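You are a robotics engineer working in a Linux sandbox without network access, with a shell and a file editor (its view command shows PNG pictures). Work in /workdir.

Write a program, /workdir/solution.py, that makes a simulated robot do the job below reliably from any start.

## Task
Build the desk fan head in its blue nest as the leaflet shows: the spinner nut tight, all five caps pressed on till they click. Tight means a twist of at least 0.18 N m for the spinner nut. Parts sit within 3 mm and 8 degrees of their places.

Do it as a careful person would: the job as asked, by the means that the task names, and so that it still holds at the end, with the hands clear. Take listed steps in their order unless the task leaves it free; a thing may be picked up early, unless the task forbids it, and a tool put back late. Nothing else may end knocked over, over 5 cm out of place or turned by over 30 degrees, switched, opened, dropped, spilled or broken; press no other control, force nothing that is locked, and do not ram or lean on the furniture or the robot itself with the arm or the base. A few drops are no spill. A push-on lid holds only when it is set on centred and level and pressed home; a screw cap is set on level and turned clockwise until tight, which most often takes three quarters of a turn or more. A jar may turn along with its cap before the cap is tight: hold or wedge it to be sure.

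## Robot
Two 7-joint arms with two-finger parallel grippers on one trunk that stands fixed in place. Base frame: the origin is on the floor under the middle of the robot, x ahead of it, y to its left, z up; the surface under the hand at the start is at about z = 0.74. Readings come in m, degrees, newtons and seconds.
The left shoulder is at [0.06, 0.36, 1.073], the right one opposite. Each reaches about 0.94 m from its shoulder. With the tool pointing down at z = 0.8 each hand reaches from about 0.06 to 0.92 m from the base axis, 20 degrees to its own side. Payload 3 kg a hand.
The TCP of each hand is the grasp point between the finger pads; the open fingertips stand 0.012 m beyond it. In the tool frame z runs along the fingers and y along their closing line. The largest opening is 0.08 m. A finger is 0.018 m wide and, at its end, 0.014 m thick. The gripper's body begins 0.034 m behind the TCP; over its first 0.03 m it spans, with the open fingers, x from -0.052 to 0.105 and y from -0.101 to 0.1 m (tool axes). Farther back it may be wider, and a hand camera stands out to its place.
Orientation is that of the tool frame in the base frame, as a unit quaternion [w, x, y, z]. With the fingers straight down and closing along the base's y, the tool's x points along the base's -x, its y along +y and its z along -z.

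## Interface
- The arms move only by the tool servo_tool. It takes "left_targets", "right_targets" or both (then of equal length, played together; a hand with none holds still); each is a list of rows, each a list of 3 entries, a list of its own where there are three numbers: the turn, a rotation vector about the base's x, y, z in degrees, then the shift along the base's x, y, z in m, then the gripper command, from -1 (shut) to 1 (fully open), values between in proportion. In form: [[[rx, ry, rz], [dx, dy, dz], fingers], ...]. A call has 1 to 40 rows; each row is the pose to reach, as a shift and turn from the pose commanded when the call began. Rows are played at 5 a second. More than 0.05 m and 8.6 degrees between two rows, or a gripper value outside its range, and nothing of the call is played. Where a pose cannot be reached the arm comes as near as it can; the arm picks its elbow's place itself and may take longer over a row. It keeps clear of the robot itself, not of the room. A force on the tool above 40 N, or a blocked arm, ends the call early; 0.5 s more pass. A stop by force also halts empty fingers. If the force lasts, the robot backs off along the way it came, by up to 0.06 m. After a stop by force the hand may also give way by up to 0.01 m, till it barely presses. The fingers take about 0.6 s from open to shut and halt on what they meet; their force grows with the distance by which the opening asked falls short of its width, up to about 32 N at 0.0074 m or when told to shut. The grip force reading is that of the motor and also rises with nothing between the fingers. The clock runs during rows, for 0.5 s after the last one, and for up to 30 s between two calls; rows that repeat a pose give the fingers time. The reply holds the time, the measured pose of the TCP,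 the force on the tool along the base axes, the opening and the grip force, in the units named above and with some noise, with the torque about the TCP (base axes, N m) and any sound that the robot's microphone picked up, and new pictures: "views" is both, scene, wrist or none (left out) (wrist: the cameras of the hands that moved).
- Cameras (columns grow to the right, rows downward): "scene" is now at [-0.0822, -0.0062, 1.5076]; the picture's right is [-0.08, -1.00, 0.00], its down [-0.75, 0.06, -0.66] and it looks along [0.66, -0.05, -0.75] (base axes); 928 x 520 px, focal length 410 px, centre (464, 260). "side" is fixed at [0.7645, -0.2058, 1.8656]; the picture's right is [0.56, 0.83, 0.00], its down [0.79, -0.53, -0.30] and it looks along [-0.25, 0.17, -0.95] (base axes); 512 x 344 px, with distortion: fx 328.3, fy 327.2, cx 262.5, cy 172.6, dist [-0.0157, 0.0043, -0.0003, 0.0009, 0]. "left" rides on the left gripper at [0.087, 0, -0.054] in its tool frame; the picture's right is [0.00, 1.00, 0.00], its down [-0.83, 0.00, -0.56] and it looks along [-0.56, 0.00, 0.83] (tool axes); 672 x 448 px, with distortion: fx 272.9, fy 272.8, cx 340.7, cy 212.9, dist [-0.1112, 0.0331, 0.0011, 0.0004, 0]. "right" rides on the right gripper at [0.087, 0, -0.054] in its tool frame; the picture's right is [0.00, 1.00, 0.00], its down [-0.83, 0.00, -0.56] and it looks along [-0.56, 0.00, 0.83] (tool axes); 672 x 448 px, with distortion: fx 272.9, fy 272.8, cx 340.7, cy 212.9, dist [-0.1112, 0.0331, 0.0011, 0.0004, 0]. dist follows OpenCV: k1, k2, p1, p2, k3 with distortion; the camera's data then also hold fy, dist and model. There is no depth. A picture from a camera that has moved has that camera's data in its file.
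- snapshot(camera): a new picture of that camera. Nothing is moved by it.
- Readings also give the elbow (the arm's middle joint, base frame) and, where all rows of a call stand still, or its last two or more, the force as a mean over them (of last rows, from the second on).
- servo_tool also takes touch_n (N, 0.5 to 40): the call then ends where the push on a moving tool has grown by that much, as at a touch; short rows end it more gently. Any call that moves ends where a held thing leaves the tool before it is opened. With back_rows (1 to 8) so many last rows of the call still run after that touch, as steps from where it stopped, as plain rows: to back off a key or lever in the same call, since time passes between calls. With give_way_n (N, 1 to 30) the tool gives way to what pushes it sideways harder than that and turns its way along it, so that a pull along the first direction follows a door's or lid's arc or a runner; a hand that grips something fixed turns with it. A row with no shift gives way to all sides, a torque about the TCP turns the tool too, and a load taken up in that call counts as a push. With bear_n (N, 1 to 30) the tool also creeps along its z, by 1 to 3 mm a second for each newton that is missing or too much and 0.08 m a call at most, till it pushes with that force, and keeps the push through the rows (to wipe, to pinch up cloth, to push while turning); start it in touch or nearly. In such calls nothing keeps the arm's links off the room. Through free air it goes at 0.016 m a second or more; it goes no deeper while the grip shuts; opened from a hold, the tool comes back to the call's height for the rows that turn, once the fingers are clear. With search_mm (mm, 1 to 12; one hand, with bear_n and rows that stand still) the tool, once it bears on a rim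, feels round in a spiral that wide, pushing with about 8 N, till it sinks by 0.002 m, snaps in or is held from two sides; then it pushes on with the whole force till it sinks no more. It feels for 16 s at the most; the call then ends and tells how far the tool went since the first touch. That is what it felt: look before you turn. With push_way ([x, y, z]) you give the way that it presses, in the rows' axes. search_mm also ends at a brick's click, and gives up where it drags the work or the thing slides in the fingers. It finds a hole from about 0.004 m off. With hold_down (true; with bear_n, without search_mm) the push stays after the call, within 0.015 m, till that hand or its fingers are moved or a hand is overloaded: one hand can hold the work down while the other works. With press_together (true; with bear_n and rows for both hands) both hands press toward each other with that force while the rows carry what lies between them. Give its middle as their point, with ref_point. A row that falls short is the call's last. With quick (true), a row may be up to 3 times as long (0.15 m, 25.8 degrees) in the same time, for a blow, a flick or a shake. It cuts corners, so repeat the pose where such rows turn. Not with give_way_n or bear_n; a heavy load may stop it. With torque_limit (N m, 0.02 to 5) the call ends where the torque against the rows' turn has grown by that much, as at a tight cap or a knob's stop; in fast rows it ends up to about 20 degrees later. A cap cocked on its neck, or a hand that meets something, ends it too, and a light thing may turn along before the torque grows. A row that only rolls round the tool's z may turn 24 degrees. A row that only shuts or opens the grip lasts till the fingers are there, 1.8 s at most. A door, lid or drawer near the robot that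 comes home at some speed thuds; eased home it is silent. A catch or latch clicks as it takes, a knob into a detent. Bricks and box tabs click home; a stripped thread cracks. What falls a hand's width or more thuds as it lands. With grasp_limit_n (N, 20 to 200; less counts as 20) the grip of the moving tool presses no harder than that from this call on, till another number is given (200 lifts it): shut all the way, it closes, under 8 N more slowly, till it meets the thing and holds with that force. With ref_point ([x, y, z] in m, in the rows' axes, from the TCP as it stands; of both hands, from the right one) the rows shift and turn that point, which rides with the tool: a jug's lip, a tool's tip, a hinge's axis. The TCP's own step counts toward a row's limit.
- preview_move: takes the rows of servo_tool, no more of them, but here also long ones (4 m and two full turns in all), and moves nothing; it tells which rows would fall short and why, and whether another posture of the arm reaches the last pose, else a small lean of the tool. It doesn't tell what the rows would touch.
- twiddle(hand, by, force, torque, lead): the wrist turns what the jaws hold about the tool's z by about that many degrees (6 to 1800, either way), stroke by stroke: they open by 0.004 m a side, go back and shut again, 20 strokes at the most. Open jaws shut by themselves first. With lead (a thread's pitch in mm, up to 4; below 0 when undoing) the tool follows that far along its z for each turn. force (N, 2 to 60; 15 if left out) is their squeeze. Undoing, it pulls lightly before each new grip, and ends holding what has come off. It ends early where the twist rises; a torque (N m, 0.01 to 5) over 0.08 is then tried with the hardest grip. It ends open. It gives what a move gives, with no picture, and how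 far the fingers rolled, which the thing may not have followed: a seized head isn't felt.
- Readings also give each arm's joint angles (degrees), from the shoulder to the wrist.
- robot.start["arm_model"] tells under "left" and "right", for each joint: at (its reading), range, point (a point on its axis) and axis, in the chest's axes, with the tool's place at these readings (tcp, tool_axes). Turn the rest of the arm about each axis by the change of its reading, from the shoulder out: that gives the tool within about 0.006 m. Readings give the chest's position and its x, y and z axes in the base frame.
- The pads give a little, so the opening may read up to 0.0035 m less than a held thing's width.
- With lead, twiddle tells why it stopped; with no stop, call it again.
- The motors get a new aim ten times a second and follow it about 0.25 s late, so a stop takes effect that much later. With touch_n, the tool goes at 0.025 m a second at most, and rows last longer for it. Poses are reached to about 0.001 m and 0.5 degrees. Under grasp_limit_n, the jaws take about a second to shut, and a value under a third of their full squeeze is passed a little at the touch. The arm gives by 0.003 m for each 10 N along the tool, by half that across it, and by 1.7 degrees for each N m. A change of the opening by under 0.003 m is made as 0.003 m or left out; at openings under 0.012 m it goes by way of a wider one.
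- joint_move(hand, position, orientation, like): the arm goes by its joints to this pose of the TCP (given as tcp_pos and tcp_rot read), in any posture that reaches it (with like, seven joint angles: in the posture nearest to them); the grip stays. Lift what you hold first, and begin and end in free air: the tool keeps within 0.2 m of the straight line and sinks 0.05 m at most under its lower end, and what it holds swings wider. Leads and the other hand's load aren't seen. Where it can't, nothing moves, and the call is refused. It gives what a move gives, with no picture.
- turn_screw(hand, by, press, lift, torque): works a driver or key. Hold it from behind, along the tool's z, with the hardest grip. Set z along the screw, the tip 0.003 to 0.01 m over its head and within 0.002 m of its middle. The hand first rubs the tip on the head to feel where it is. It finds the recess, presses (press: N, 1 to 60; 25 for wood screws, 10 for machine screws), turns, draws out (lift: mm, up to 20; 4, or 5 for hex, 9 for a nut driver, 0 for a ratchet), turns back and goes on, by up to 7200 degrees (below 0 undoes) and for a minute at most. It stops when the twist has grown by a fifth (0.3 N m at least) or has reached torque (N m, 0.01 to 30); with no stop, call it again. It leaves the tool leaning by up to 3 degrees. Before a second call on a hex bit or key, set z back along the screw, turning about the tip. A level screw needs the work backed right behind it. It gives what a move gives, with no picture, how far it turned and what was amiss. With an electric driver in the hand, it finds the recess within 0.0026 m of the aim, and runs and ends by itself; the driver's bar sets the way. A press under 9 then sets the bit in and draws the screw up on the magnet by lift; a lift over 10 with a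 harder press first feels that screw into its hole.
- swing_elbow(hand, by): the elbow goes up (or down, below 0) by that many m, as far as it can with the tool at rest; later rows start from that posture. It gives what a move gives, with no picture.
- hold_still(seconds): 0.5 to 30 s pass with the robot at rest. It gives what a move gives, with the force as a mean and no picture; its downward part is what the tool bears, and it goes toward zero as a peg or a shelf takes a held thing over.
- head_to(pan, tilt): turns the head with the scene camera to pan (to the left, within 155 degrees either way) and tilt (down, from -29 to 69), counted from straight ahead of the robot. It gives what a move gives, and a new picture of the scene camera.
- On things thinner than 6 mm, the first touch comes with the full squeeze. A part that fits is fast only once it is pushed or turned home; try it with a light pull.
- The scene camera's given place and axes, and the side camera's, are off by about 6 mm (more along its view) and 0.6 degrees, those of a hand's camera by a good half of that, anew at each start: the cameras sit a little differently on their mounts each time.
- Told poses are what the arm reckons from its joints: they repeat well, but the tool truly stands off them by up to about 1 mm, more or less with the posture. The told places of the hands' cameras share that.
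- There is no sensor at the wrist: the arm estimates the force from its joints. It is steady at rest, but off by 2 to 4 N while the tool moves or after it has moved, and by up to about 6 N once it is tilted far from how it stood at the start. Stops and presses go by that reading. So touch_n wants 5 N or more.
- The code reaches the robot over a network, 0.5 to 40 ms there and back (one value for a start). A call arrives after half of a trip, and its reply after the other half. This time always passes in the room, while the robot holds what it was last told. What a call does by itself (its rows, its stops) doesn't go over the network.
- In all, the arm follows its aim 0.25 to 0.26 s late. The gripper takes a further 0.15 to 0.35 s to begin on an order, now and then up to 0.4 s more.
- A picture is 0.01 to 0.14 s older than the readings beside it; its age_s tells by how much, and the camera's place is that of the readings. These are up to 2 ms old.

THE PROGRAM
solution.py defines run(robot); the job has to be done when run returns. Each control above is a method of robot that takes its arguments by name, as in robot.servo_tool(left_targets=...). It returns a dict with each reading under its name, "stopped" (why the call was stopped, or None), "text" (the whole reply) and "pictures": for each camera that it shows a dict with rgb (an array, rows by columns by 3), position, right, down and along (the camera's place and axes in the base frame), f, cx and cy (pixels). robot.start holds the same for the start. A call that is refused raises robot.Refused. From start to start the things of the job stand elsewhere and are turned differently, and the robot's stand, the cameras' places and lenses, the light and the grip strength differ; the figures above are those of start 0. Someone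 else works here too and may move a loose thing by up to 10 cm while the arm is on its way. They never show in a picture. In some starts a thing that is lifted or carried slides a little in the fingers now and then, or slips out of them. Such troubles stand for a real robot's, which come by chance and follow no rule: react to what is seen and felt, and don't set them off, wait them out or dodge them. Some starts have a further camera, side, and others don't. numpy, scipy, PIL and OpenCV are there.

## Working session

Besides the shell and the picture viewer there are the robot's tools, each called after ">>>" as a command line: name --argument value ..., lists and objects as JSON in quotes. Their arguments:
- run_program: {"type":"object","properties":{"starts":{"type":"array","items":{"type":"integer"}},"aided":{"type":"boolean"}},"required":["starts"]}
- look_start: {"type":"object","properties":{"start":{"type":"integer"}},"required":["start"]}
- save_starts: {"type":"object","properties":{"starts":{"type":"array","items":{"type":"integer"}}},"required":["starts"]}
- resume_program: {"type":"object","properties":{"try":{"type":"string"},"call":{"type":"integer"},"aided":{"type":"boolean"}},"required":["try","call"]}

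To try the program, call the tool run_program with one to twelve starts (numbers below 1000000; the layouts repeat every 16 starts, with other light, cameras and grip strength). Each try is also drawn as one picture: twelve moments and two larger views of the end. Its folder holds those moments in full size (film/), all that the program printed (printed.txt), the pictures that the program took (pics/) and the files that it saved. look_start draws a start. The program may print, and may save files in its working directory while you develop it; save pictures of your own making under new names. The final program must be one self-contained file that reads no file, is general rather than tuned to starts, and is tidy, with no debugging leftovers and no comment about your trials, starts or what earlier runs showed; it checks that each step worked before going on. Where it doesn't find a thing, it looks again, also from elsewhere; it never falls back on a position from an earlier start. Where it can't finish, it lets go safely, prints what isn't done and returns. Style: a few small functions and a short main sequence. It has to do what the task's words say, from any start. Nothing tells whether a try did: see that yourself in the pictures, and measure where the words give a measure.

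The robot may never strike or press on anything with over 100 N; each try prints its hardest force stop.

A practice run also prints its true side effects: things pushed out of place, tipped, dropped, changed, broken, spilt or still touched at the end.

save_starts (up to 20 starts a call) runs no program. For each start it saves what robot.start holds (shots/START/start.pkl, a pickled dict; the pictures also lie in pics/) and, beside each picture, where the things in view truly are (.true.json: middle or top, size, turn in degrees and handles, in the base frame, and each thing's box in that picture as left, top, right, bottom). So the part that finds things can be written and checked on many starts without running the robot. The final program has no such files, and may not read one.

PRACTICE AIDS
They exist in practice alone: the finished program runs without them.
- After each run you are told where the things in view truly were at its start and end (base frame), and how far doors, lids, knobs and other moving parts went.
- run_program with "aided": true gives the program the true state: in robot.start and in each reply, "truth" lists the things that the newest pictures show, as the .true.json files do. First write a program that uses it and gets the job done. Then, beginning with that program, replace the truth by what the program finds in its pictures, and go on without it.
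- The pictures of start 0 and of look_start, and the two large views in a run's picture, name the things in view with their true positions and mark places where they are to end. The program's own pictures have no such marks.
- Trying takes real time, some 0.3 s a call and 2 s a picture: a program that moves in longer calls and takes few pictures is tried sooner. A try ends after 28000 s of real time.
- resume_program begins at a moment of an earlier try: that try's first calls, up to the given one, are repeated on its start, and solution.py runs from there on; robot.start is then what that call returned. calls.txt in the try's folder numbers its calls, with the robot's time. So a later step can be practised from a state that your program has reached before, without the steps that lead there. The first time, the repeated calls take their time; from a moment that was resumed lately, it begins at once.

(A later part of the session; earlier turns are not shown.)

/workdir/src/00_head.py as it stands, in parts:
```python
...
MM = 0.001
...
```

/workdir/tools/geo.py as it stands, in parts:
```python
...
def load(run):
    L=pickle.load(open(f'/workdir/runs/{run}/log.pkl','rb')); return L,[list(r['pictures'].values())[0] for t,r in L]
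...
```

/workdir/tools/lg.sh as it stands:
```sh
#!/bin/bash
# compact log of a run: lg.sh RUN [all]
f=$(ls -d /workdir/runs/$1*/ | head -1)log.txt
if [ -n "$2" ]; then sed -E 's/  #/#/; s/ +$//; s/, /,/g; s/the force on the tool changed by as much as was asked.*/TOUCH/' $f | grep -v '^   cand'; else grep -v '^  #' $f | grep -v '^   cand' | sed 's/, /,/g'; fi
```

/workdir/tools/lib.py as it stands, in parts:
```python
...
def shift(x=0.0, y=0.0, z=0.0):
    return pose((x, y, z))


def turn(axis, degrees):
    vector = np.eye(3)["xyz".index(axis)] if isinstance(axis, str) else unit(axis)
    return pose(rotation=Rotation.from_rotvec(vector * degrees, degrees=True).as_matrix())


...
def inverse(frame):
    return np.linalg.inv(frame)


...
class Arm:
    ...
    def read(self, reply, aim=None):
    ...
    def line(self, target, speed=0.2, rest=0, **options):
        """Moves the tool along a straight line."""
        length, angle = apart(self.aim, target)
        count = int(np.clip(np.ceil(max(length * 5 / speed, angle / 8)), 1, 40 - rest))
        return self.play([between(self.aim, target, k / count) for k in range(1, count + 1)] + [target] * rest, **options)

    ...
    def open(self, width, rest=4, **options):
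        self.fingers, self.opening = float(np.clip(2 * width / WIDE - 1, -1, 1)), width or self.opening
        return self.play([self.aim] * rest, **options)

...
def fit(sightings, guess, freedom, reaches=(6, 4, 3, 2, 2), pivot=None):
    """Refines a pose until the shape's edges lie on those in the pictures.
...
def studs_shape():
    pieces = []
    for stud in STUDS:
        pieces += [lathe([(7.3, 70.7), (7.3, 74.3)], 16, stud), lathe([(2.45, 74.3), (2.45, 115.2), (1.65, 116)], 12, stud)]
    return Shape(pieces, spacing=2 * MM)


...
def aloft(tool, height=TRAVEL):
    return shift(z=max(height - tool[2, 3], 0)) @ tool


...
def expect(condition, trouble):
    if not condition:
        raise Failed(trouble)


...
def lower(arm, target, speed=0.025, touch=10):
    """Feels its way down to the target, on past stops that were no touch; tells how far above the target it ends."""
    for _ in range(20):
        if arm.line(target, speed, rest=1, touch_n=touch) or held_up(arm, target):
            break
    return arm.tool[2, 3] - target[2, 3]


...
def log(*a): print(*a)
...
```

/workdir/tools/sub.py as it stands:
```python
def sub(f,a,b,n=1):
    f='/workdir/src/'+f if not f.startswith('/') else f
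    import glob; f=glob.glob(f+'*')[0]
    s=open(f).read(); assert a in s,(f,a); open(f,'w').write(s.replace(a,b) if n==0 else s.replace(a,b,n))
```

```bash
cd /workdir && sed -n 1,13p src/74_grips.py; cat tools/s4.py; python3 - <<'E'
import re,glob,collections
D=collections.defaultdict(list)
for f in sorted(glob.glob('runs/0[4-6]*/log.txt')):
    if f[5:8] not in('045','051','052','060','063'): continue
    kind=None;L=open(f).read().split('\n')
    for i,l in enumerate(L):
        m=re.match(r'  load (\w+(?: cap)?) ',l)
        if m: kind=m.group(1)
        m=re.match(r'  sink (\S+)',l)
        if m:
            D[kind].append(float(m.group(1)))
            if float(m.group(1))>3.5:
                print(f[5:16],kind,l,'|',re.findall(r'first touch: (.*)',L[i+1]),[x for x in L[i+1:i+12] if x.startswith(('  searched','FAILED'))])
import numpy as np
for k,v in D.items(): print(k,len(v),np.percentile(v,[0,5,25,50,75,90,95,99,100]).round(1))
E
```

```text
# ---------------------------------------------------------------- grips

# Boxes round the hand, as limits in x, y and z of the tool frame; those of a finger are counted from its pad's face.
FINGER_BOXES = np.array([[(-9.2, 9.2), (0, 14.5), (-7, 12.4)], [(-10, 10), (7, 21), (-14, -4.5)], [(-12, 12), (10, 28), (-36, -12)]]) * MM
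BODY_BOXES = np.array([[(-25, 25), (-102, 102), (-110, -34)], [(-32, 32), (-88, 88), (-155, -60)], [(-52, 0), (-17, 17), (-79, -43)],
                       [(77, 108), (-15, 15), (-82, -47)], [(30, 80), (-8, 8), (-100, -66)], [(-44, 44), (-44, 44), (-290, -109)]]) * MM

# How often a part repeats round its axis, its width in the fingers, the height of the TCP on it, the height of its seat
# over the bench and how far above that it is let go (all in mm), and the steepest lean of the tool that sets it in well.
Part = namedtuple("Part", "symmetry width grasp seat drop lean")
PARTS = {
import re,glob,sys,numpy as np
# all touch stops by context
for f in sorted(glob.glob('runs/03[15]_*/log.txt')):
    L=open(f).read().split('\n'); kind=''
    for i,l in enumerate(L):
        if l.startswith('TAKE'): kind=l[5:13]; goal=l.split()[-3]
        if l.startswith('  sink'):
            s=float(l.split()[1]); j=i-1; st=[]
            while 'touch_n' in L[j]:
                m=re.search(r'p(\[.*?\]) F(\[.*?\])',L[j]); st.append((eval(m[1])[2],eval(m[2])[2],'stopped' in L[j])); j-=1
            m=re.search(r'F(\[.*?\])',L[j]); f0=eval(m[1])[2]
            if s>3.5:
                nxt=[x for x in L[i+1:i+12] if x.startswith('  searched')]
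                print(f.split('/')[1],L[i-1].split()[0],kind,goal,'short',s,'F0',f0,[(a,b) for a,b,c in st[::-1]],nxt[:1], re.search(r'first touch: (.*)',L[i+1])[1][:120] if 'first touch' in L[i+1] else L[i+1][-100:])
045_start49 blade   sink 9.7 [-0.0, -0.2] | ['[0.0001, -0.0025, -0.0118] | stopped in row 2 (right hand): it sank and bears again, or is held from two sides; the commanded pose is now the measured one'] ['  searched -2.2 [0.5, -3.2]']
045_start49 blade   sink 4.4 [-0.3, 0.3] | ['[-0.0004, -0.0005, -0.009] | stopped in row 2 (right hand): it sank and bears again, or is held from two sides; the commanded pose is now the measured one'] ['  searched -1.5 [-0.9, 0.2]']
045_start49 stud cap   sink 3.7 [-0.5, -0.4] | ['[-0.0058, -0.0033, -0.0036]'] ['  searched -4.0 [-6.4, -3.6]']
045_start49 stud cap   sink 3.8 [-0.4, -0.1] | ['[-0.0033, 0.0015, -0.0016] | heard: snap | stopped in row 2 (right hand): it sank and bears again, or is held from two sides; the commanded pose is now the measured one'] ['  searched -2.2 [-3.6, 1.0]']
045_start50 ring   sink 34.1 [-0.2, 0.3] | ['[-0.0015, 0.0012, -0.0167] | stopped in row 2 (right hand): it sank and bears again, or is held from two sides; the commanded pose is now the measured one'] ['  searched 17.6 [-2.6, 2.6]', 'FAILED the ring does not go in']
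045_start51 blade   sink 5.2 [0.4, 0.0] | ['[0.0022, -0.0009, -0.0058] | stopped in row 2 (right hand): it sank and bears again, or is held from two sides; the commanded pose is now the measured one'] ['  searched -0.6 [2.9, -0.2]']
045_start52 stud cap   sink 3.9 [-0.1, 0.3] | ['[-0.0045, 0.0008, -0.0017] | stopped in row 2 (left hand): it sank and bears again, or is held from two sides; the commanded pose is now the measured one'] ['  searched -2.1 [-4.8, 0.7]']
045_start53 blade   sink 5.2 [-0.6, 0.8] | ['[-0.0006, -0.0008, -0.0097] | stopped in row 2 (right hand): it sank and bears again, or is held from two sides; the commanded pose is now the measured one'] ['  searched -2.0 [-0.9, 0.1]']
045_start53 stud cap   sink 4.2 [-0.4, -0.1] | ['[-0.0011, -0.0005, -0.0048] | stopped in row 2 (right hand): it sank and bears again, or is held from two sides; the commanded pose is now the measured one'] ['  searched -0.9 [-1.0, -0.8]']
045_start53 stud cap   sink 3.6 [-0.3, -0.6] | ['[-0.0022, -0.001, -0.0017] | heard: snap | stopped in row 2 (right hand): it sank and bears again, or is held from two sides; the commanded pose is now the measured one'] ['  searched -2.4 [-2.8, -1.6]']
045_start53 stud cap   sink 4.9 [-0.9, -0.8] | ['[0.0008, -0.0003, -0.0048] | stopped in row 2 (right hand): it sank and bears again, or is held from two sides; the commanded pose is now the measured one'] ['  searched -1.0 [0.8, -2.3]']
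045_start55 stud cap   sink 4.1 [-0.3, 0.2] | ['[-0.0002, 0.0001, -0.0047] | stopped in row 2 (right hand): it sank and bears again, or is held from two sides; the commanded pose is now the measured one'] ['  searched -0.8 [-0.4, 0.3]']
045_start55 stud cap   sink 3.6 [-0.4, 0.2] | ['[-0.0007, -0.0037, -0.0026] | heard: snap | stopped in row 2 (right hand): it sank and bears again, or is held from two sides; the commanded pose is now the measured one'] ['  searched -3.0 [-1.1, -3.4]']
051_start56 stud cap   sink 4.3 [-0.4, 0.3] | ['[0.0014, -0.0004, -0.0051] | stopped in row 2 (right hand): it sank and bears again, or is held from two sides; the commanded pose is now the measured one'] ['  searched -1.2 [1.6, -0.6]']
051_start56 stud cap   sink 5.0 [-0.4, 0.3] | ['[-0.0007, 0.0, -0.0048] | stopped in row 2 (left hand): it sank and bears again, or is held from two sides; the commanded pose is now the measured one'] ['  searched -0.2 [-0.6, -0.7]']
051_start57 blade   sink 5.1 [-1.1, 0.2] | ['[-0.0002, 0.0, 0.0] | stopped in row 2 (left hand): it sank and bears again, or is held from two sides; the commanded pose is now the measured one'] ['  searched -1.1 [-1.6, -0.2]']
051_start57 stud cap   sink 4.2 [-0.1, -0.1] | ['[-0.002, -0.0011, -0.0054] | stopped in row 2 (right hand): it sank and bears again, or is held from two sides; the commanded pose is now the measured one'] ['  searched -1.7 [-1.7, -1.0]']
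051_start57 stud cap   sink 4.6 [0.0, -0.1] | ['[0.0002, -0.0001, -0.0049] | stopped in row 2 (right hand): it sank and bears again, or is held from two sides; the commanded pose is now the measured one'] ['  searched -1.1 [0.8, -0.5]']
051_start58 blade   sink 6.7 [0.2, -0.7] | ['[-0.0032, 0.0014, -0.0101] | stopped in row 2 (left hand): it sank and bears again, or is held from two sides; the commanded pose is now the measured one'] ['  searched -1.3 [-3.0, 0.7]']
051_start58 guard   sink 12.9 [-0.4, -0.0] | ['[0.0008, 0.001, -0.0118] | stopped in row 2 (right hand): it sank and bears again, or is held from two sides; the commanded pose is now the measured one'] ['  searched 1.4 [1.0, 1.3]']
051_start58 stud cap   sink 5.8 [-0.1, -0.2] | ['[0.0018, -0.0001, -0.0061] | stopped in row 2 (right hand): it sank and bears again, or is held from two sides; the commanded pose is now the measured one'] ['  searched -0.8 [1.8, 0.9]']
051_start58 stud cap   sink 6.5 [-0.9, -1.0] | ['[0.0007, 0.0007, -0.0068] | stopped in row 2 (right hand): it sank and bears again, or is held from two sides; the commanded pose is now the measured one'] ['  searched -0.6 [1.6, -0.4]']
051_start59 back   sink 21.3 [0.1, 0.0] | ['[0.0001, -0.0004, -0.0013]'] ['  searched 19.9 [-0.2, -0.5]', 'FAILED the back does not go in']
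051_start60 blade   sink 4.5 [-0.3, 0.0] | ['[-0.0005, 0.0002, 0.0] | stopped in row 2 (left hand): it sank and bears again, or is held from two sides; the commanded pose is now the measured one'] ['  searched -1.3 [-0.7, 0.3]']
051_start60 stud cap   sink 5.3 [-0.3, -0.0] | ['[0.0013, -0.0014, -0.0059] | stopped in row 2 (right hand): it sank and bears again, or is held from two sides; the commanded pose is now the measured one'] ['  searched -0.8 [1.7, -1.0]']
051_start60 stud cap   sink 4.2 [0.6, 0.6] | ['[0.0026, -0.0004, -0.0034]'] ['  searched -3.8 [3.3, -0.4]']
051_start61 blade   sink 5.1 [-1.2, 0.2] | ['[-0.0001, 0.0001, 0.0]'] ['  searched -3.9 [-1.6, 0.4]']
051_start61 stud cap   sink 4.4 [-0.3, 0.4] | ['[-0.0015, 0.0007, -0.0053] | stopped in row 2 (right hand): it sank and bears again, or is held from two sides; the commanded pose is now the measured one'] ['  searched -1.6 [-2.1, 2.0]']
051_start61 stud cap   sink 5.1 [-0.1, 0.7] | ['[0.0012, 0.0009, -0.0052] | stopped in row 2 (right hand): it sank and bears again, or is held from two sides; the commanded pose is now the measured one'] ['  searched -1.0 [2.1, 2.2]']
051_start63 blade   sink 10.6 [0.3, -0.0] | ['[0.0037, -0.0012, -0.0111] | stopped in row 2 (right hand): it sank and bears again, or is held from two sides; the commanded pose is now the measured one'] ['  searched -0.5 [4.3, -1.3]']
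052_start64 stud cap   sink 4.5 [-0.5, 0.5] | ['[0.0053, 0.0024, -0.0029] | stopped in row 2 (right hand): it sank and bears again, or is held from two sides; the commanded pose is now the measured one'] ['  searched -3.4 [5.6, 3.6]']
052_start64 centre cap   sink 5.2 [0.6, -0.8] | ['[-0.0004, 0.0001, -0.0032]'] ['  searched 1.9 [0.2, 0.0]']
052_start66 blade   sink 6.2 [-0.1, -0.1] | ['[-0.0017, -0.0005, -0.0094] | stopped in row 2 (left hand): it sank and bears again, or is held from two sides; the commanded pose is now the measured one'] ['  searched -1.5 [-1.7, -0.4]']
052_start66 stud cap   sink 4.3 [-0.4, -0.1] | ['[-0.0006, 0.0002, -0.0048] | stopped in row 2 (right hand): it sank and bears again, or is held from two sides; the commanded pose is now the measured one'] ['  searched -1.0 [-0.9, 1.0]']
052_start66 stud cap   sink 3.9 [0.1, 0.2] | ['[0.0032, 0.0005, -0.0015]'] ['  searched -2.1 [2.8, 0.7]']
052_start67 blade   sink 6.0 [0.3, -0.3] | ['[-0.0017, 0.0, -0.0078] | stopped in row 2 (right hand): it sank and bears again, or is held from two sides; the commanded pose is now the measured one'] ['  searched -1.6 [-1.3, 0.3]']
052_start67 stud cap   sink 4.0 [-0.3, 0.1] | ['[-0.0001, 0.0005, -0.0044] | stopped in row 2 (right hand): it sank and bears again, or is held from two sides; the commanded pose is now the measured one'] ['  searched -0.7 [-0.5, 1.5]']
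052_start68 stud cap   sink 5.5 [-0.2, 0.0] | ['[0.0022, 0.0009, -0.006] | stopped in row 2 (right hand): it sank and bears again, or is held from two sides; the commanded pose is now the measured one'] ['  searched -0.7 [2.3, 1.8]']
052_start69 blade   sink 4.2 [-0.3, 0.2] | ['[-0.0003, 0.0002, -0.0001]'] ['  searched -3.1 [-0.5, 0.4]']
052_start69 blade   sink 6.0 [-0.2, 0.2] | ['[-0.0005, -0.0008, -0.0092] | stopped in row 2 (right hand): it sank and bears again, or is held from two sides; the commanded pose is now the measured one'] ['  searched -1.8 [-1.1, -0.0]']
052_start71 blade   sink 10.5 [-0.1, -0.7] | ['[0.0034, -0.001, -0.0028]'] ['  searched -3.1 [3.9, -1.9]']
052_start71 blade   sink 6.1 [0.1, -0.3] | ['[-0.0018, 0.0001, -0.0079] | stopped in row 2 (left hand): it sank and bears again, or is held from two sides; the commanded pose is now the measured one'] ['  searched -1.8 [-1.5, -0.5]']
052_start71 stud cap   sink 4.4 [-0.5, 0.1] | ['[0.0009, -0.0011, -0.0054] | stopped in row 2 (right hand): it sank and bears again, or is held from two sides; the commanded pose is now the measured one'] ['  searched -1.2 [0.8, -1.1]']
052_start71 stud cap   sink 3.8 [-0.6, -0.1] | ['[-0.0023, -0.002, 0.0002] | stopped in row 2 (right hand): it sank and bears again, or is held from two sides; the commanded pose is now the measured one'] ['  searched -1.1 [-3.0, -1.3]']
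052_start71 centre cap   sink 4.3 [-0.1, -0.5] | ['[0.0001, -0.0002, -0.0002]'] ['  searched 1.5 [2.0, -0.5]']
052_start72 blade   sink 6.4 [-0.1, 0.2] | ['[-0.0015, -0.0001, -0.0103] | stopped in row 2 (left hand): it sank and bears again, or is held from two sides; the commanded pose is now the measured one'] ['  searched -1.6 [-1.6, 0.3]']
052_start72 ring   sink 41.7 [0.4, -2.1] | ['[0.0093, -0.0018, -0.0258] | stopped in row 2 (left hand): it sank and bears again, or is held from two sides; the commanded pose is now the measured one'] ['  searched -0.8 [10.8, -3.5]']
052_start73 blade   sink 6.5 [0.0, 0.9] | ['[-0.0015, -0.0006, -0.0098] | stopped in row 2 (left hand): it sank and bears again, or is held from two sides; the commanded pose is now the measured one'] ['  searched -1.6 [-1.6, 0.4]']
052_start73 blade   sink 4.4 [-1.0, 0.0] | ['[-0.0004, -0.0007, -0.0075] | stopped in row 2 (right hand): it sank and bears again, or is held from two sides; the commanded pose is now the measured one'] ['  searched -2.2 [-1.3, -0.4]']
052_start74 blade   sink 5.0 [-0.4, -0.2] | ['[-0.0003, 0.0004, 0.0002] | stopped in row 2 (left hand): it sank and bears again, or is held from two sides; the commanded pose is now the measured one'] ['  searched -1.2 [-0.8, -0.2]']
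052_start75 blade   sink 5.6 [-0.7, -0.0] | ['[-0.0003, -0.0004, -0.0001]'] ['  searched -4.0 [-1.0, 0.1]']
052_start75 blade   sink 6.2 [0.2, 0.2] | ['[-0.0018, -0.0012, -0.0096] | stopped in row 2 (right hand): it sank and bears again, or is held from two sides; the commanded pose is now the measured one'] ['  searched -1.4 [-1.4, -0.4]']
060_start76 blade   sink 4.7 [-0.8, -0.3] | ['[-0.0007, 0.0004, -0.0079] | stopped in row 2 (left hand): it sank and bears again, or is held from two sides; the commanded pose is now the measured one'] ['  searched -1.9 [-1.4, 0.4]']
060_start76 stud cap   sink 3.8 [-0.3, -0.1] | ['[-0.0043, -0.0006, -0.0012] | stopped in row 2 (right hand): it sank and bears again, or is held from two sides; the commanded pose is now the measured one'] ['  searched -2.0 [-4.3, -0.4]']
060_start77 blade   sink 10.8 [-0.0, -0.3] | ['[-0.0039, -0.0032, -0.004]'] ['  searched -3.6 [-5.1, -3.7]']
060_start77 stud cap   sink 3.8 [-0.5, -0.1] | ['[-0.0018, -0.0019, -0.0026]'] ['  searched -3.8 [-2.2, -1.9]']
060_start79 blade   sink 6.0 [0.4, 0.3] | ['[-0.0019, -0.0005, -0.0072] | stopped in row 2 (left hand): it sank and bears again, or is held from two sides; the commanded pose is now the measured one'] ['  searched -1.2 [-1.6, -0.2]']
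060_start79 blade   sink 9.1 [-1.8, -0.3] | ['[-0.0011, -0.003, -0.0034]'] ['  searched -4.1 [-2.3, -4.4]']
060_start79 stud cap   sink 4.6 [-0.5, -0.4] | ['[-0.0017, -0.0005, -0.0048] | stopped in row 2 (right hand): it sank and bears again, or is held from two sides; the commanded pose is now the measured one'] ['  searched -0.9 [-1.1, -0.3]']
060_start79 stud cap   sink 4.5 [-0.1, -0.0] | ['[0.002, -0.0034, -0.0021]'] ['  searched -2.5 [1.6, -3.5]']
060_start81 blade   sink 3.6 [-1.6, 0.3] | ['[0.0044, -0.0002, -0.0109] | stopped in row 2 (left hand): it sank and bears again, or is held from two sides; the commanded pose is now the measured one'] ['  searched -1.2 [3.3, -0.1]']
060_start81 blade   sink 10.2 [-1.9, 0.3] | ['[0.0014, -0.0013, -0.001]'] ['  searched -1.4 [1.0, -0.7]']
060_start81 blade   sink 9.7 [-0.3, -0.2] | ['[-0.0028, -0.0038, -0.0027]'] ['  searched -2.0 [-3.4, -3.8]']
060_start81 stud cap   sink 4.6 [0.3, 0.3] | ['[0.0001, -0.001, -0.0053] | stopped in row 2 (right hand): it sank and bears again, or is held from two sides; the commanded pose is now the measured one'] ['  searched -1.4 [1.3, -1.4]']
060_start82 stud cap   sink 4.2 [-0.4, 0.2] | ['[0.0006, 0.0029, -0.0022]'] ['  searched -2.7 [1.0, 3.7]']
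060_start83 blade   sink 4.7 [0.6, -0.3] | ['[0.0012, -0.0003, -0.0098] | stopped in row 2 (right hand): it sank and bears again, or is held from two sides; the commanded pose is now the measured one'] ['  searched -1.8 [2.2, 0.2]']
060_start83 stud cap   sink 3.7 [0.6, 0.2] | ['[0.0034, 0.0034, -0.0029] | stopped in row 2 (right hand): it sank and bears again, or is held from two sides; the commanded pose is now the measured one'] ['FAILED the stud cap has gone past its seat']
060_start84 blade   sink 5.4 [-0.5, 0.4] | ['[-0.0001, -0.0004, -0.0004] | stopped in row 2 (left hand): the force on the tool passed its limit at 40 N (the readings are from after the stop); the commanded pose is now the measured one'] ['  searched -2.1 [-0.5, -0.3]']
060_start84 back   sink 20.9 [-0.5, 1.1] | ['[0.0025, 0.0018, 0.0003]'] ['  searched -0.4 [0.5, 1.2]', 'FAILED no blade can be taken']
060_start84 back   sink 22.2 [-0.1, -0.1] | ['[-0.0001, 0.0001, -0.002]'] ['  searched 19.9 [-0.1, 0.2]', 'FAILED the back does not go in']
060_start84 back   sink 20.7 [-0.4, 0.7] | ['[-0.0025, -0.0002, -0.0031]'] ['  searched 18.2 [-2.0, 1.9]', 'FAILED the back does not go in']
060_start84 back   sink 20.6 [0.4, 0.0] | ['[-0.0004, -0.0001, -0.0018]'] ['  searched 19.0 [1.3, 0.8]', 'FAILED the back does not go in']
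060_start86 blade   sink 4.7 [-0.3, 0.2] | ['[-0.0004, -0.0001, 0.0] | stopped in row 2 (left hand): it sank and bears again, or is held from two sides; the commanded pose is now the measured one'] ['  searched -1.7 [-1.2, 0.8]']
060_start86 blade   sink 4.7 [-0.0, 0.0] | ['[0.0001, 0.0, -0.0001]'] ['  searched -2.8 [-0.3, 0.2]']
060_start86 stud cap   sink 3.8 [0.3, 0.7] | ['[0.0039, 0.0001, -0.0021]'] ['  searched -3.2 [4.2, 1.6]']
060_start87 blade   sink 5.1 [0.9, 0.7] | ['[0.001, -0.0012, -0.0083] | stopped in row 2 (left hand): it sank and bears again, or is held from two sides; the commanded pose is now the measured one'] ['  searched -1.7 [2.3, -0.3]']
060_start87 blade   sink 5.3 [-0.2, 0.4] | ['[-0.0001, -0.0005, 0.0] | stopped in row 2 (right hand): it sank and bears again, or is held from two sides; the commanded pose is now the measured one'] ['  searched -1.1 [-0.7, -0.0]']
060_start87 blade   sink 5.2 [-0.4, -0.0] | [] ['  searched -1.1 [-0.4, -0.1]']
063_start88 blade   sink 9.9 [-0.3, 0.6] | ['[-0.0056, -0.001, -0.0018]'] ['  searched -2.6 [-5.9, -0.5]']
063_start88 blade   sink 7.2 [-0.4, -0.4] | ['[-0.0019, -0.0043, -0.0111] | stopped in row 2 (left hand): it sank and bears again, or is held from two sides; the commanded pose is now the measured one'] ['  searched -1.9 [-2.1, -4.7]']
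063_start88 guard   sink 9.8 [0.0, 0.1] | ['[-0.0018, -0.0029, 0.0004]'] ['  searched -0.2 [-1.4, -1.5]']
063_start89 blade   sink 9.5 [-0.5, 0.7] | ['[-0.0032, -0.0016, -0.013] | stopped in row 2 (left hand): it sank and bears again, or is held from two sides; the commanded pose is now the measured one'] ['  searched -3.0 [-4.0, -0.9]']
063_start89 stud cap   sink 3.7 [-0.2, 0.4] | ['[-0.0053, -0.0044, -0.0036]'] ['FAILED the stud cap has gone past its seat']
063_start89 centre cap   sink 4.0 [-0.3, -0.5] | ['[-0.0005, 0.0001, -0.0001]'] ['  searched 0.1 [-0.5, -0.1]']
063_start90 guard   sink 10.7 [-0.6, 0.3] | ['[-0.0006, -0.0004, -0.0102] | stopped in row 2 (right hand): it sank and bears again, or is held from two sides; the commanded pose is now the measured one'] ['  searched 0.3 [-0.7, -0.2]']
063_start90 stud cap   sink 4.7 [0.1, 0.1] | ['[-0.0011, 0.0005, -0.0065] | stopped in row 2 (right hand): it sank and bears again, or is held from two sides; the commanded pose is now the measured one'] ['  searched -2.5 [0.1, 0.1]']
063_start91 blade   sink 4.7 [-0.1, -0.4] | ['[-0.0005, 0.0002, -0.0092] | stopped in row 2 (left hand): it sank and bears again, or is held from two sides; the commanded pose is now the measured one'] ['  searched -1.3 [-0.4, -0.1]']
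063_start91 stud cap   sink 4.6 [-0.4, 0.2] | ['[-0.0003, 0.0004, -0.0046] | stopped in row 2 (left hand): it sank and bears again, or is held from two sides; the commanded pose is now the measured one'] ['  searched -0.5 [-0.8, 0.2]']
063_start91 centre cap   sink 3.7 [0.0, -0.3] | ['[0.0005, -0.0001, -0.0027]'] ['  searched 1.4 [1.5, -0.3]']
063_start92 blade   sink 6.5 [-1.1, 0.0] | ['[0.0003, -0.0001, -0.0001]'] ['  searched -0.4 [-1.3, 0.0]']
063_start93 blade   sink 8.6 [-0.1, 0.1] | ['[0.0015, -0.0026, -0.0119] | stopped in row 2 (right hand): it sank and bears again, or is held from two sides; the commanded pose is now the measured one'] ['  searched -2.7 [1.9, -1.9]']
063_start93 blade   sink 8.6 [-1.8, 0.6] | ['[0.0023, 0.0024, -0.0117] | stopped in row 2 (right hand): it sank and bears again, or is held from two sides; the commanded pose is now the measured one'] ['  searched -2.8 [1.0, 3.3]']
063_start93 blade   sink 9.5 [-0.2, 0.3] | ['[-0.0031, 0.0001, -0.0116] | stopped in row 2 (right hand): it sank and bears again, or is held from two sides; the commanded pose is now the measured one'] ['  searched -2.0 [-3.0, 0.2]']
063_start93 stud cap   sink 4.6 [-0.4, 0.1] | ['[-0.0013, 0.0006, -0.0052] | stopped in row 2 (right hand): it sank and bears again, or is held from two sides; the commanded pose is now the measured one'] ['  searched -1.3 [-2.2, 2.0]']
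063_start93 stud cap   sink 3.8 [-0.3, 0.6] | ['[-0.0005, -0.0004, -0.0048] | stopped in row 2 (right hand): it sank and bears again, or is held from two sides; the commanded pose is now the measured one'] ['  searched -1.1 [-0.7, 0.2]']
063_start94 ring   sink 33.8 [-0.8, -0.4] | ['[-0.0042, -0.0034, -0.0347] | stopped in row 2 (left hand): it sank and bears again, or is held from two sides; the commanded pose is now the measured one'] ['FAILED the ring has gone past its seat']
063_start94 ring   sink 33.4 [0.2, -0.2] | ['[-0.0006, 0.0032, -0.0068] | stopped in row 2 (left hand): it sank and bears again, or is held from two sides; the commanded pose is now the measured one'] ['  searched 31.5 [1.6, 1.5]', 'FAILED the ring does not go in']
063_start95 blade   sink 3.8 [0.1, -0.1] | ['[0.0001, -0.0005, -0.0005]'] ['  searched -2.9 [0.1, -0.6]']
063_start96 blade   sink 10.9 [0.4, -0.1] | ['[-0.0007, -0.0088, -0.0132] | stopped in row 2 (right hand): it sank and bears again, or is held from two sides; the commanded pose is now the measured one'] ['FAILED the blade has gone past its seat']
063_start96 blade   sink 6.6 [0.4, -0.3] | ['[-0.0018, 0.0007, -0.0099] | stopped in row 2 (left hand): it sank and bears again, or is held from two sides; the commanded pose is now the measured one'] ['  searched -1.1 [-1.1, 0.2]']
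063_start98 blade   sink 6.2 [0.2, -0.1] | ['[-0.0016, 0.0003, -0.0109] | stopped in row 2 (left hand): it sank and bears again, or is held from two sides; the commanded pose is now the measured one'] ['  searched -1.2 [-1.5, 0.3]']
063_start99 blade   sink 3.7 [0.2, -0.2] | ['[0.0014, 0.0003, -0.0102] | stopped in row 2 (left hand): it sank and bears again, or is held from two sides; the commanded pose is now the measured one'] ['  searched -2.2 [1.8, 0.1]']
063_start99 centre cap   sink 4.4 [-0.8, -0.0] | ['[0.0005, -0.0001, -0.0029]'] ['  searched 1.1 [0.1, 0.1]']
spacer 51 [-2.  -1.8 -1.5 -1.4 -1.2 -1.  -0.9 -0.8 -0.8]
hub 51 [-0.8 -0.7 -0.4 -0.3 -0.1  0.1  0.2  0.2  0.3]
blade 531 [-2.3 -1.6 -1.1 -0.4  0.   0.9  5.5  9.8 10.9]
disc 47 [-0.3 -0.3 -0.1  0.2  0.3  0.5  0.6  0.7  0.7]
nut 47 [-1.8 -1.4 -1.2 -1.1 -0.9 -0.7 -0.6 -0.5 -0.5]
ring 50 [-1.9 -1.8 -1.5 -1.4 -1.  -0.8 33.6 38.  41.7]
guard 46 [-1.  -0.7  0.   0.4  1.   1.6  7.8 11.9 12.9]
stud cap 202 [-1.3 -1.2 -0.9 -0.6 -0.2  4.2  4.6  5.5  6.5]
centre cap 45 [0.7 1.  1.2 1.5 1.8 3.1 4.2 4.8 5.2]
back 20 [-1.7 -1.2 -0.7 -0.2  5.4 20.9 21.3 22.  22.2]
```

```bash
cd /workdir && awk 'NR>=1264' runs/063_start89/log.txt | grep -v '^  #' | grep -E "base|FAILED|sink|searched|seated|click|TAKE" | cut -c1-160; ls runs/063_start89; cat tools/sh.sh
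```

```text
FAILED the stud cap has gone past its seat
TAKE stud cap right 0.6 setting_grips guard [602.4,-269.5,754.9] [-45.0,8.0,180.0]
  base guard [0.4,-0.0,-0.4] [0.1,-0.0,-0.0] 0.4 3 0.5
FAILED the guard is not where it was
TAKE stud cap right 0.7 setting_grips guard [723.3,-257.8,755.3] [-165.0,8.0,-180.0]
FAILED the stud cap has slipped out of the fingers
TAKE stud cap right 0.6 setting_grips guard [723.8,-258.4,755.8] [-180.0,8.0,-180.0]
  base guard [-0.9,0.3,-0.5] [-0.1,0.0,-0.0] 0.4 3 0.5
FAILED the guard is not where it was
TAKE stud cap right 0.7 setting_grips guard [738.9,-288.0,755.5] [120.0,8.0,-180.0]
FAILED the stud cap has slipped out of the fingers
TAKE stud cap right 1.1 setting_grips guard [660.3,-174.1,755.0] [-75.0,8.0,180.0]
TAKE stud cap right 2.5 setting_grips guard [581.5,-139.0,755.9] [-150.0,16.0,-180.0]
  base guard [0.0,-0.5,0.5] [-0.1,-0.0,0.0] 0.42 3 0.4
FAILED the guard is not where it was
TAKE stud cap right 0.7 setting_grips guard [649.3,-332.8,755.0] [-165.0,8.0,-180.0]
  base guard [-1.4,0.4,-0.7] [-0.3,0.0,0.0] 0.37 3 0.5
FAILED the guard is not where it was
TAKE stud cap right 0.7 setting_grips guard [753.4,-287.7,755.2] [-165.0,8.0,180.0]
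  base guard [0.2,0.1,-0.1] [0.0,0.0,0.0] 0.43 3 1.1
  sink 2.9 [0.6, 0.8]
  seated stud cap [0.8,1.3,1.3] [0.1,0.0,-0.4] 0.88
  click True 134.2
  seated stud cap [0.6,1.3,0.7] [-0.0,-0.5,-0.8] 0.87
TAKE stud cap right 0.6 setting_grips guard [660.3,-174.0,755.4] [-120.0,8.0,180.0]
TAKE stud cap right 3.6 any_grips None [662.6,-177.4,756.3] [150.2,-48.0,180.0]
TAKE stud cap right 0.6 setting_grips guard [663.7,-272.8,755.2] [0.0,8.0,-180.0]
  base guard [0.4,-0.1,0.2] [-0.6,0.0,0.0] 0.68 3 0.5
  sink -0.3 [0.1, 0.2]
  seated stud cap [1.3,-0.4,0.9] [-0.0,0.6,-0.0] 0.88
  click True 130.8
  seated stud cap [0.1,-0.1,-0.1] [-0.0,-0.2,-0.1] 0.86
TAKE centre cap right 0.6 setting_grips guard [528.9,-451.1,753.4] [-30.0,0.0,-180.0]
  base guard [-0.8,-0.8,0.2] [-0.1,-0.0,0.0] 0.65 3 0.6
  sink 4.0 [-0.3, -0.5]
  searched 0.1 [-0.5, -0.1]
  seated centre cap [0.4,-0.1,0.9] [-0.0,0.1,0.1] 0.95
calls.txt
film
film.png
log.txt
pics
printed.txt
solution.py
store.pkl
#!/bin/bash
# short log
/workdir/tools/lg.sh $1 | grep -v '^      [0-9]\|near\|^survey' | sed -E 's/^  see ([a-z ]+) \[[^]]*\] \[[^]]*\]/  see \1/; s/let go at .*\] / /' | awk '/^      true/{printf " T%s %s/%s", $2, $4, $5; next} /^---/{printf "\n#%s", $3; next} /^(TAKE|PUT|  short|  shut|  sink|  click)/{printf " |%s", $0; next} {printf "\n%s", $0}' | sed -E 's/(TAKE [^[]*)\[[^]]*\] \[[^,]*,([^,]*),[^]]*\]/\1lean \2/; s/(PUT) [^[]*\[[^]]*\] \[[^,]*,([^,]*),[^]]*\]/\1 lean \2/; s/_grips//; s/  +/ /g'
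```

```bash
cd /workdir/tools && cat > e1.py <<'E'
from sub import sub
sub('85','''    expect(agreement > 0.42, f"the {base.kind} is not where it was")
''','''    expect(agreement > 0.42, f"the {base.kind} is not where it was")
    if kind == "ring":
        studs = [(view, studs_shape(), screens) for view, _, screens in sightings]
        frame = max((fit(studs, frame @ turn("z", yaw), (0.7, 0.7, 0.3, 0, 0, 2), (3, 2, 2)) for yaw in range(-2, 3)), key=lambda entry: entry[1])[0]
''')
sub('85','''    arm.load.width = arm.width
''','''    arm.load.width, arm.load.tries = arm.width, 0
''')
sub('85','''    expect(short < (12 if arm.load.kind == "blade" else 6) * MM, f"the spot for the {arm.load.kind} is not free")
''','''    arm.load.tries += 1
    expect(short < (arm.load.tries + (arm.load.kind == "blade")) * 6 * MM, f"the spot for the {arm.load.kind} is not free")
''')
sub('85','''"""Sets the part in the hand on a free spot of the bench and sees how it has come to lie."""''',
'''"""Sets the part in the hand on a free spot of the bench and sees how it has come to lie.

    A part that touches down early at one spot after another hangs askew in the fingers, and is let go all the same.
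    """''')
sub('85','''    tool = shift(z=drop) @ seat @ inverse(arm.load.frame)
    arm.line(aloft(tool, arm.aim[2, 3]), 0.02, rest=1)
    short = lower(arm, shift(z=-1.5 * MM) @ tool, 0.01, 6) - 1.5 * MM
''','''    kind, tool = arm.load.kind, shift(z=drop) @ seat @ inverse(arm.load.frame)
    arm.line(aloft(tool, arm.aim[2, 3]), 0.02, rest=1)
    short = lower(arm, shift(z=-1.5 * MM) @ tool, 0.01, 10 if kind.endswith("cap") else 6) - 1.5 * MM
''')
sub('85','''np.hypot(x, y) < 6 * MM and z > -drop - 6 * MM, f"the {arm.load.kind} has gone past its seat")''','''np.hypot(x, y) < (6 if kind == "blade" else 9) * MM and z > -drop - 6 * MM, f"the {kind} has gone past its seat")''')
sub('85','''f"the {arm.load.kind} does not go in")''','''f"the {kind} does not go in")''')
E
python3 e1.py; cd ..; grep -h -B4 -A1 "^  sink [3-6]\." runs/06[03]_*/log.txt | grep -v "base\|true" | grep -A3 -B1 "w12.7 {'touch_n'" | cut -c1-150 | head -70
```

```text
  #1065 ser r t1927 p[593.0, -85.1, 884.5] F[-1.9, 0.7, -2.3] w12.7  
  #1066 ser r t1930 p[592.5, -84.6, 869.4] F[-2.7, 0.3, -0.8] w12.7 {'touch_n': 6} stopped in row 11 (right hand): the force on the tool changed by as
  #1067 ser r t1931 p[592.5, -84.5, 869.3] F[-3.4, 0.1, 1.2] w12.7  
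  #1068 ser r t1932 p[592.4, -84.5, 869.2] F[-2.7, 0.3, -0.5] w12.7  
  sink 3.7 [-0.2, 0.4]
```

```bash
cd /workdir && cat src/00_head.py src/10_geometry.py src/30_view.py src/40_shapes.py
```

```text
"""Builds the desk fan head in its nest. Lengths are in metres, angles in degrees, poses are 4 x 4 matrices."""
import copy
import itertools
from collections import namedtuple

import cv2
import numpy as np
from scipy.spatial import cKDTree
from scipy.spatial.transform import Rotation

MM = 0.001
TABLE = 0.74
TRAVEL = 0.99
REACH = 0.94
WIDE = 0.08

# The parts in the leaflet's order, and how many there are of each.
COUNTS = {"back": 1, "spacer": 1, "hub": 1, "blade": 6, "disc": 1, "nut": 1, "ring": 1, "guard": 1, "stud cap": 4, "centre cap": 1}


class Failed(Exception):
    """A step did not work out."""


# ---------------------------------------------------------------- geometry

def pose(place=(0, 0, 0), rotation=np.eye(3)):
    result = np.eye(4)
    result[:3, :3], result[:3, 3] = rotation, place
    return result


def poses(places, twists):
    """Many poses from their places and rotation vectors in degrees."""
    result = np.tile(np.eye(4), (len(places), 1, 1))
    result[:, :3, :3], result[:, :3, 3] = Rotation.from_rotvec(twists, degrees=True).as_matrix(), places
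    return result


def shift(x=0.0, y=0.0, z=0.0):
    return pose((x, y, z))


def turn(axis, degrees):
    vector = np.eye(3)["xyz".index(axis)] if isinstance(axis, str) else unit(axis)
    return pose(rotation=Rotation.from_rotvec(vector * degrees, degrees=True).as_matrix())


def unit(vectors):
    return vectors / np.maximum(np.linalg.norm(vectors, axis=-1, keepdims=True), 1e-12)


def inverse(frame):
    return np.linalg.inv(frame)


def carry(frame, points):
    """Points taken along by a pose, or by each of many poses."""
    offset = frame[:3, 3] if frame.ndim == 2 else frame[:, None, :3, 3]
    return np.asarray(points) @ frame[..., :3, :3].swapaxes(-1, -2) + offset


def difference(start, end):
    """The shift and the turn (a rotation vector) that lead from one pose to another."""
    return end[:3, 3] - start[:3, 3], Rotation.from_matrix(end[:3, :3] @ start[:3, :3].T).as_rotvec(degrees=True)


def apart(start, end):
    return tuple(np.linalg.norm(part) for part in difference(start, end))


def between(start, end, share):
    step, twist = difference(start, end)
    return pose(start[:3, 3] + step * share, Rotation.from_rotvec(twist * share, degrees=True).as_matrix() @ start[:3, :3])


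def heading(frame):
    return np.degrees(np.arctan2(frame[1, 0], frame[0, 0]))


def tilt(frame):
    return np.degrees(np.arccos(np.clip(frame[2, 2], -1, 1)))


def wrap(degrees, period=360):
    return (degrees + period / 2) % period - period / 2


def downward(yaw=0.0, lean=0.0, roll=0.0):
    """The tool pointing down; at yaw 0 its camera is on the robot's side, and lean swings the fingers away from it."""
    return turn("z", yaw) @ turn("x", roll) @ turn("y", 180 - lean)


# ---------------------------------------------------------------- pictures

def camera_pose(picture):
    axes = np.array([picture["right"], picture["down"], picture["along"]]).T
    return pose(picture["position"], Rotation.from_matrix(axes).as_matrix())


class View:
    """A picture of a hand's camera with the poses of camera and tool; screens are the shapes that block its sight."""

    def __init__(self, picture, camera, tool, width):
        self.rgb = np.array(picture["rgb"], np.float32)
        self.camera, self.tool, self.width = camera, tool, width
        self.screens = [(finger_shape(width), tool)]
        self.focal = np.array([picture["f"], picture.get("fy", picture["f"])])
        self.centre = np.array([picture["cx"], picture["cy"]]) - 0.5
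        self.lens = np.array(picture.get("dist", np.zeros(5)), float)

    def project(self, points):
        local = (np.asarray(points) - self.camera[:3, 3]) @ self.camera[:3, :3]
        x, y = np.moveaxis(np.clip(local[..., :2] / np.maximum(local[..., 2:], 1e-3), -4, 4), -1, 0)
        k1, k2, p1, p2, k3 = self.lens
        r2 = x * x + y * y
        gain = 1 + r2 * (k1 + r2 * (k2 + r2 * k3))
        bent = [x * gain + 2 * p1 * x * y + p2 * (r2 + 2 * x * x), y * gain + p1 * (r2 + 2 * y * y) + 2 * p2 * x * y]
        return np.stack(bent, -1) * self.focal + self.centre

    def rays(self, pixels):
        scaled = ((np.asarray(pixels, float) - self.centre) / self.focal).reshape(-1, 1, 2)
        flat = cv2.undistortPointsIter(scaled, np.eye(3), self.lens, None, None, (3, 30, 1e-9)).reshape(-1, 2)
        return unit(np.c_[flat, np.ones(len(flat))]) @ self.camera[:3, :3].T

    def on_level(self, pixels, height):
        rays, eye = self.rays(pixels), self.camera[:3, 3]
        return eye + rays * (height - eye[2]) / np.minimum(rays[:, 2:], -1e-3)

    def inside(self, pixels, margin=0):
        return ((pixels >= margin) & (pixels <= np.array(self.rgb.shape[1::-1]) - 1 - margin)).all(-1)


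def sample(image, pixels):
    """The image at these (rows, columns, 2) positions, interpolated."""
    grid = np.asarray(pixels, np.float32)
    return cv2.remap(image, grid[..., 0], grid[..., 1], cv2.INTER_LINEAR, borderMode=cv2.BORDER_REPLICATE)


# ---------------------------------------------------------------- shapes

class Shape:
    """A triangle mesh with marks along its edges; lines are further edges drawn on it, as (start, end, normal)."""

    def __init__(self, pieces, lines=(), colour=None, spacing=1.5 * MM):
        self.pieces, self.colour = pieces, colour
        self.triangles = np.concatenate([vertices[faces] for vertices, faces in pieces]) if pieces else np.zeros((0, 3, 3))
        edges = [edges_of(*piece) for piece in pieces] + [np.array([[a, b, n, n]], float) for a, b, n in lines]
        edges = np.concatenate(edges)
        drawn = np.arange(len(edges)) >= len(edges) - len(lines)
        lengths = np.linalg.norm(edges[:, 1] - edges[:, 0], axis=1)
        counts = np.maximum(np.round(lengths / spacing), 1).astype(int)
        owner = np.repeat(np.arange(len(edges)), counts)
        share = (np.concatenate([np.arange(count) for count in counts]) + 0.5) / counts[owner]
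        start, end, self.side_a, self.side_b = edges[owner].transpose(1, 0, 2)
        self.marks, self.tangents = start + (end - start) * share[:, None], unit(end - start)
        self.weights = np.minimum(lengths / counts / spacing, 1)[owner]
        self.sharp = ((self.side_a * self.side_b).sum(1) < 0.8) | drawn[owner]

    def round_about(self, point):
        """The same shape, with less weight on the marks far from a point."""
        shape = copy.copy(self)
        shape.weights = self.weights / (1 + (np.linalg.norm(self.marks - point, axis=1) / (60 * MM)) ** 2) ** 2
        return shape

    def scatter(self, spacing):
        """Points spread evenly over the surface."""
        first, second, third = self.triangles.transpose(1, 0, 2)
        total = np.cumsum(np.linalg.norm(np.cross(second - first, third - first), axis=1) / 2)
        index = np.arange(int(total[-1] / spacing ** 2 * 8))
        owner = np.searchsorted(total, (index + 0.5) / len(index) * total[-1])
        depth, side = np.sqrt(index * 0.7548777 % 1)[:, None], (index * 0.5698403 % 1)[:, None]
        points = first[owner] * (1 - depth) + (second[owner] * (1 - side) + third[owner] * side) * depth
        cells = np.unique(np.floor(points / spacing), axis=0, return_inverse=True)[1].ravel()
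        return np.stack([np.bincount(cells, axis) / np.bincount(cells) for axis in points.T], 1)

    def depths(self, eye, rays):
        """How many of their own lengths the rays run before they meet the shape."""
        corners = self.triangles - eye
        normals = np.cross(corners[:, 1] - corners[:, 0], corners[:, 2] - corners[:, 0])
        offsets = (normals * corners[:, 0]).sum(1)
        corners, normals, offsets = corners[offsets < 0], normals[offsets < 0], offsets[offsets < 0]
        nearness = rays @ (normals / offsets[:, None]).T
        for k in range(3):
            nearness *= rays @ np.cross(corners[:, k], corners[:, k - 1]).T >= 0
        return 1 / nearness.max(1, initial=1e-9)

    def hides(self, eye, points):
        return self.depths(eye, points - eye) < 0.998

    def visible(self, eye):
        """The marks that show as edges from the eye, and which of them are on the outline."""
        facing_a, facing_b = (((eye - self.marks) * side).sum(1) > 0 for side in (self.side_a, self.side_b))
        outline = facing_a != facing_b
        chosen = np.flatnonzero(outline | (self.sharp & facing_a))
        lifted = self.marks[chosen] + unit(self.side_a + self.side_b)[chosen] * 0.1 * MM
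        chosen = chosen[~self.hides(eye, lifted)]
        return chosen, outline[chosen]


def edges_of(vertices, faces):
    """Rows of start, end and the two faces' normals for all edges of a closed mesh that are not flat."""
    corners = vertices[faces]
    normals = np.cross(corners[:, 1] - corners[:, 0], corners[:, 2] - corners[:, 0])
    owners = {(face[k - 1], face[k]): i for i, face in enumerate(faces.tolist()) for k in range(3)}
    a, b, first, second = np.array([(a, b, i, owners[b, a]) for (a, b), i in owners.items() if a < b and (b, a) in owners]).T
    edges = np.stack([vertices[a], vertices[b], unit(normals[first]), unit(normals[second])], 1)
    return edges[(edges[:, 2] * edges[:, 3]).sum(1) < 1 - 1e-7]


def loft(rings, closed=False):
    """A solid through rings of points that run anticlockwise round the way from the first ring to the last."""
    rings = np.asarray(rings, float)
    count, size = rings.shape[:2]
    index = np.arange(count * size).reshape(count, size)
    lower, upper = (index, np.roll(index, -1, 0)) if closed else (index[:-1], index[1:])
    faces = [np.stack([lower, np.roll(lower, -1, 1), np.roll(upper, -1, 1)], -1), np.stack([lower, np.roll(upper, -1, 1), upper], -1)]
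    if not closed:
        strip = np.array([(k, k + 1, size - 1 - k) for k in range(size // 2 - (size % 2 == 0))]
                         + [(k + 1, size - 2 - k, size - 1 - k) for k in range(size // 2 - 1)])
        faces += [index[0][strip[:, ::-1]], index[-1][strip]]
    return rings.reshape(-1, 3), np.concatenate([part.reshape(-1, 3) for part in faces])


def circle(radius, height, count, centre=(0, 0), phase=0.0):
    angles = np.radians(phase + np.arange(count) * 360 / count)
    return np.c_[centre[0] + radius * np.cos(angles), centre[1] + radius * np.sin(angles), np.full(count, height)]


def lathe(profile, count=32, centre=(0, 0), hollow=False, phase=0.0):
    """A turned solid from (radius, height) pairs in mm, rising on the outside and, if hollow, falling on the inside."""
    return loft([circle(radius, height, count, centre, phase) * MM for radius, height in profile], hollow)


def block(xs, ys, zs):
    """A box between these limits in mm."""
    (x0, x1), (y0, y1) = sorted(xs), sorted(ys)
    return loft(np.array([[(x0, y0, z), (x1, y0, z), (x1, y1, z), (x0, y1, z)] for z in sorted(zs)]) * MM)


def drawn_loop(corners, side=1):
    """Lines round a polygon on an upper (1) or lower (-1) face; its corners are given in mm."""
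    corners = np.asarray(corners, float) * MM
    return [(a, b, (0, 0, side)) for a, b in zip(corners, np.roll(corners, -1, 0))]
```

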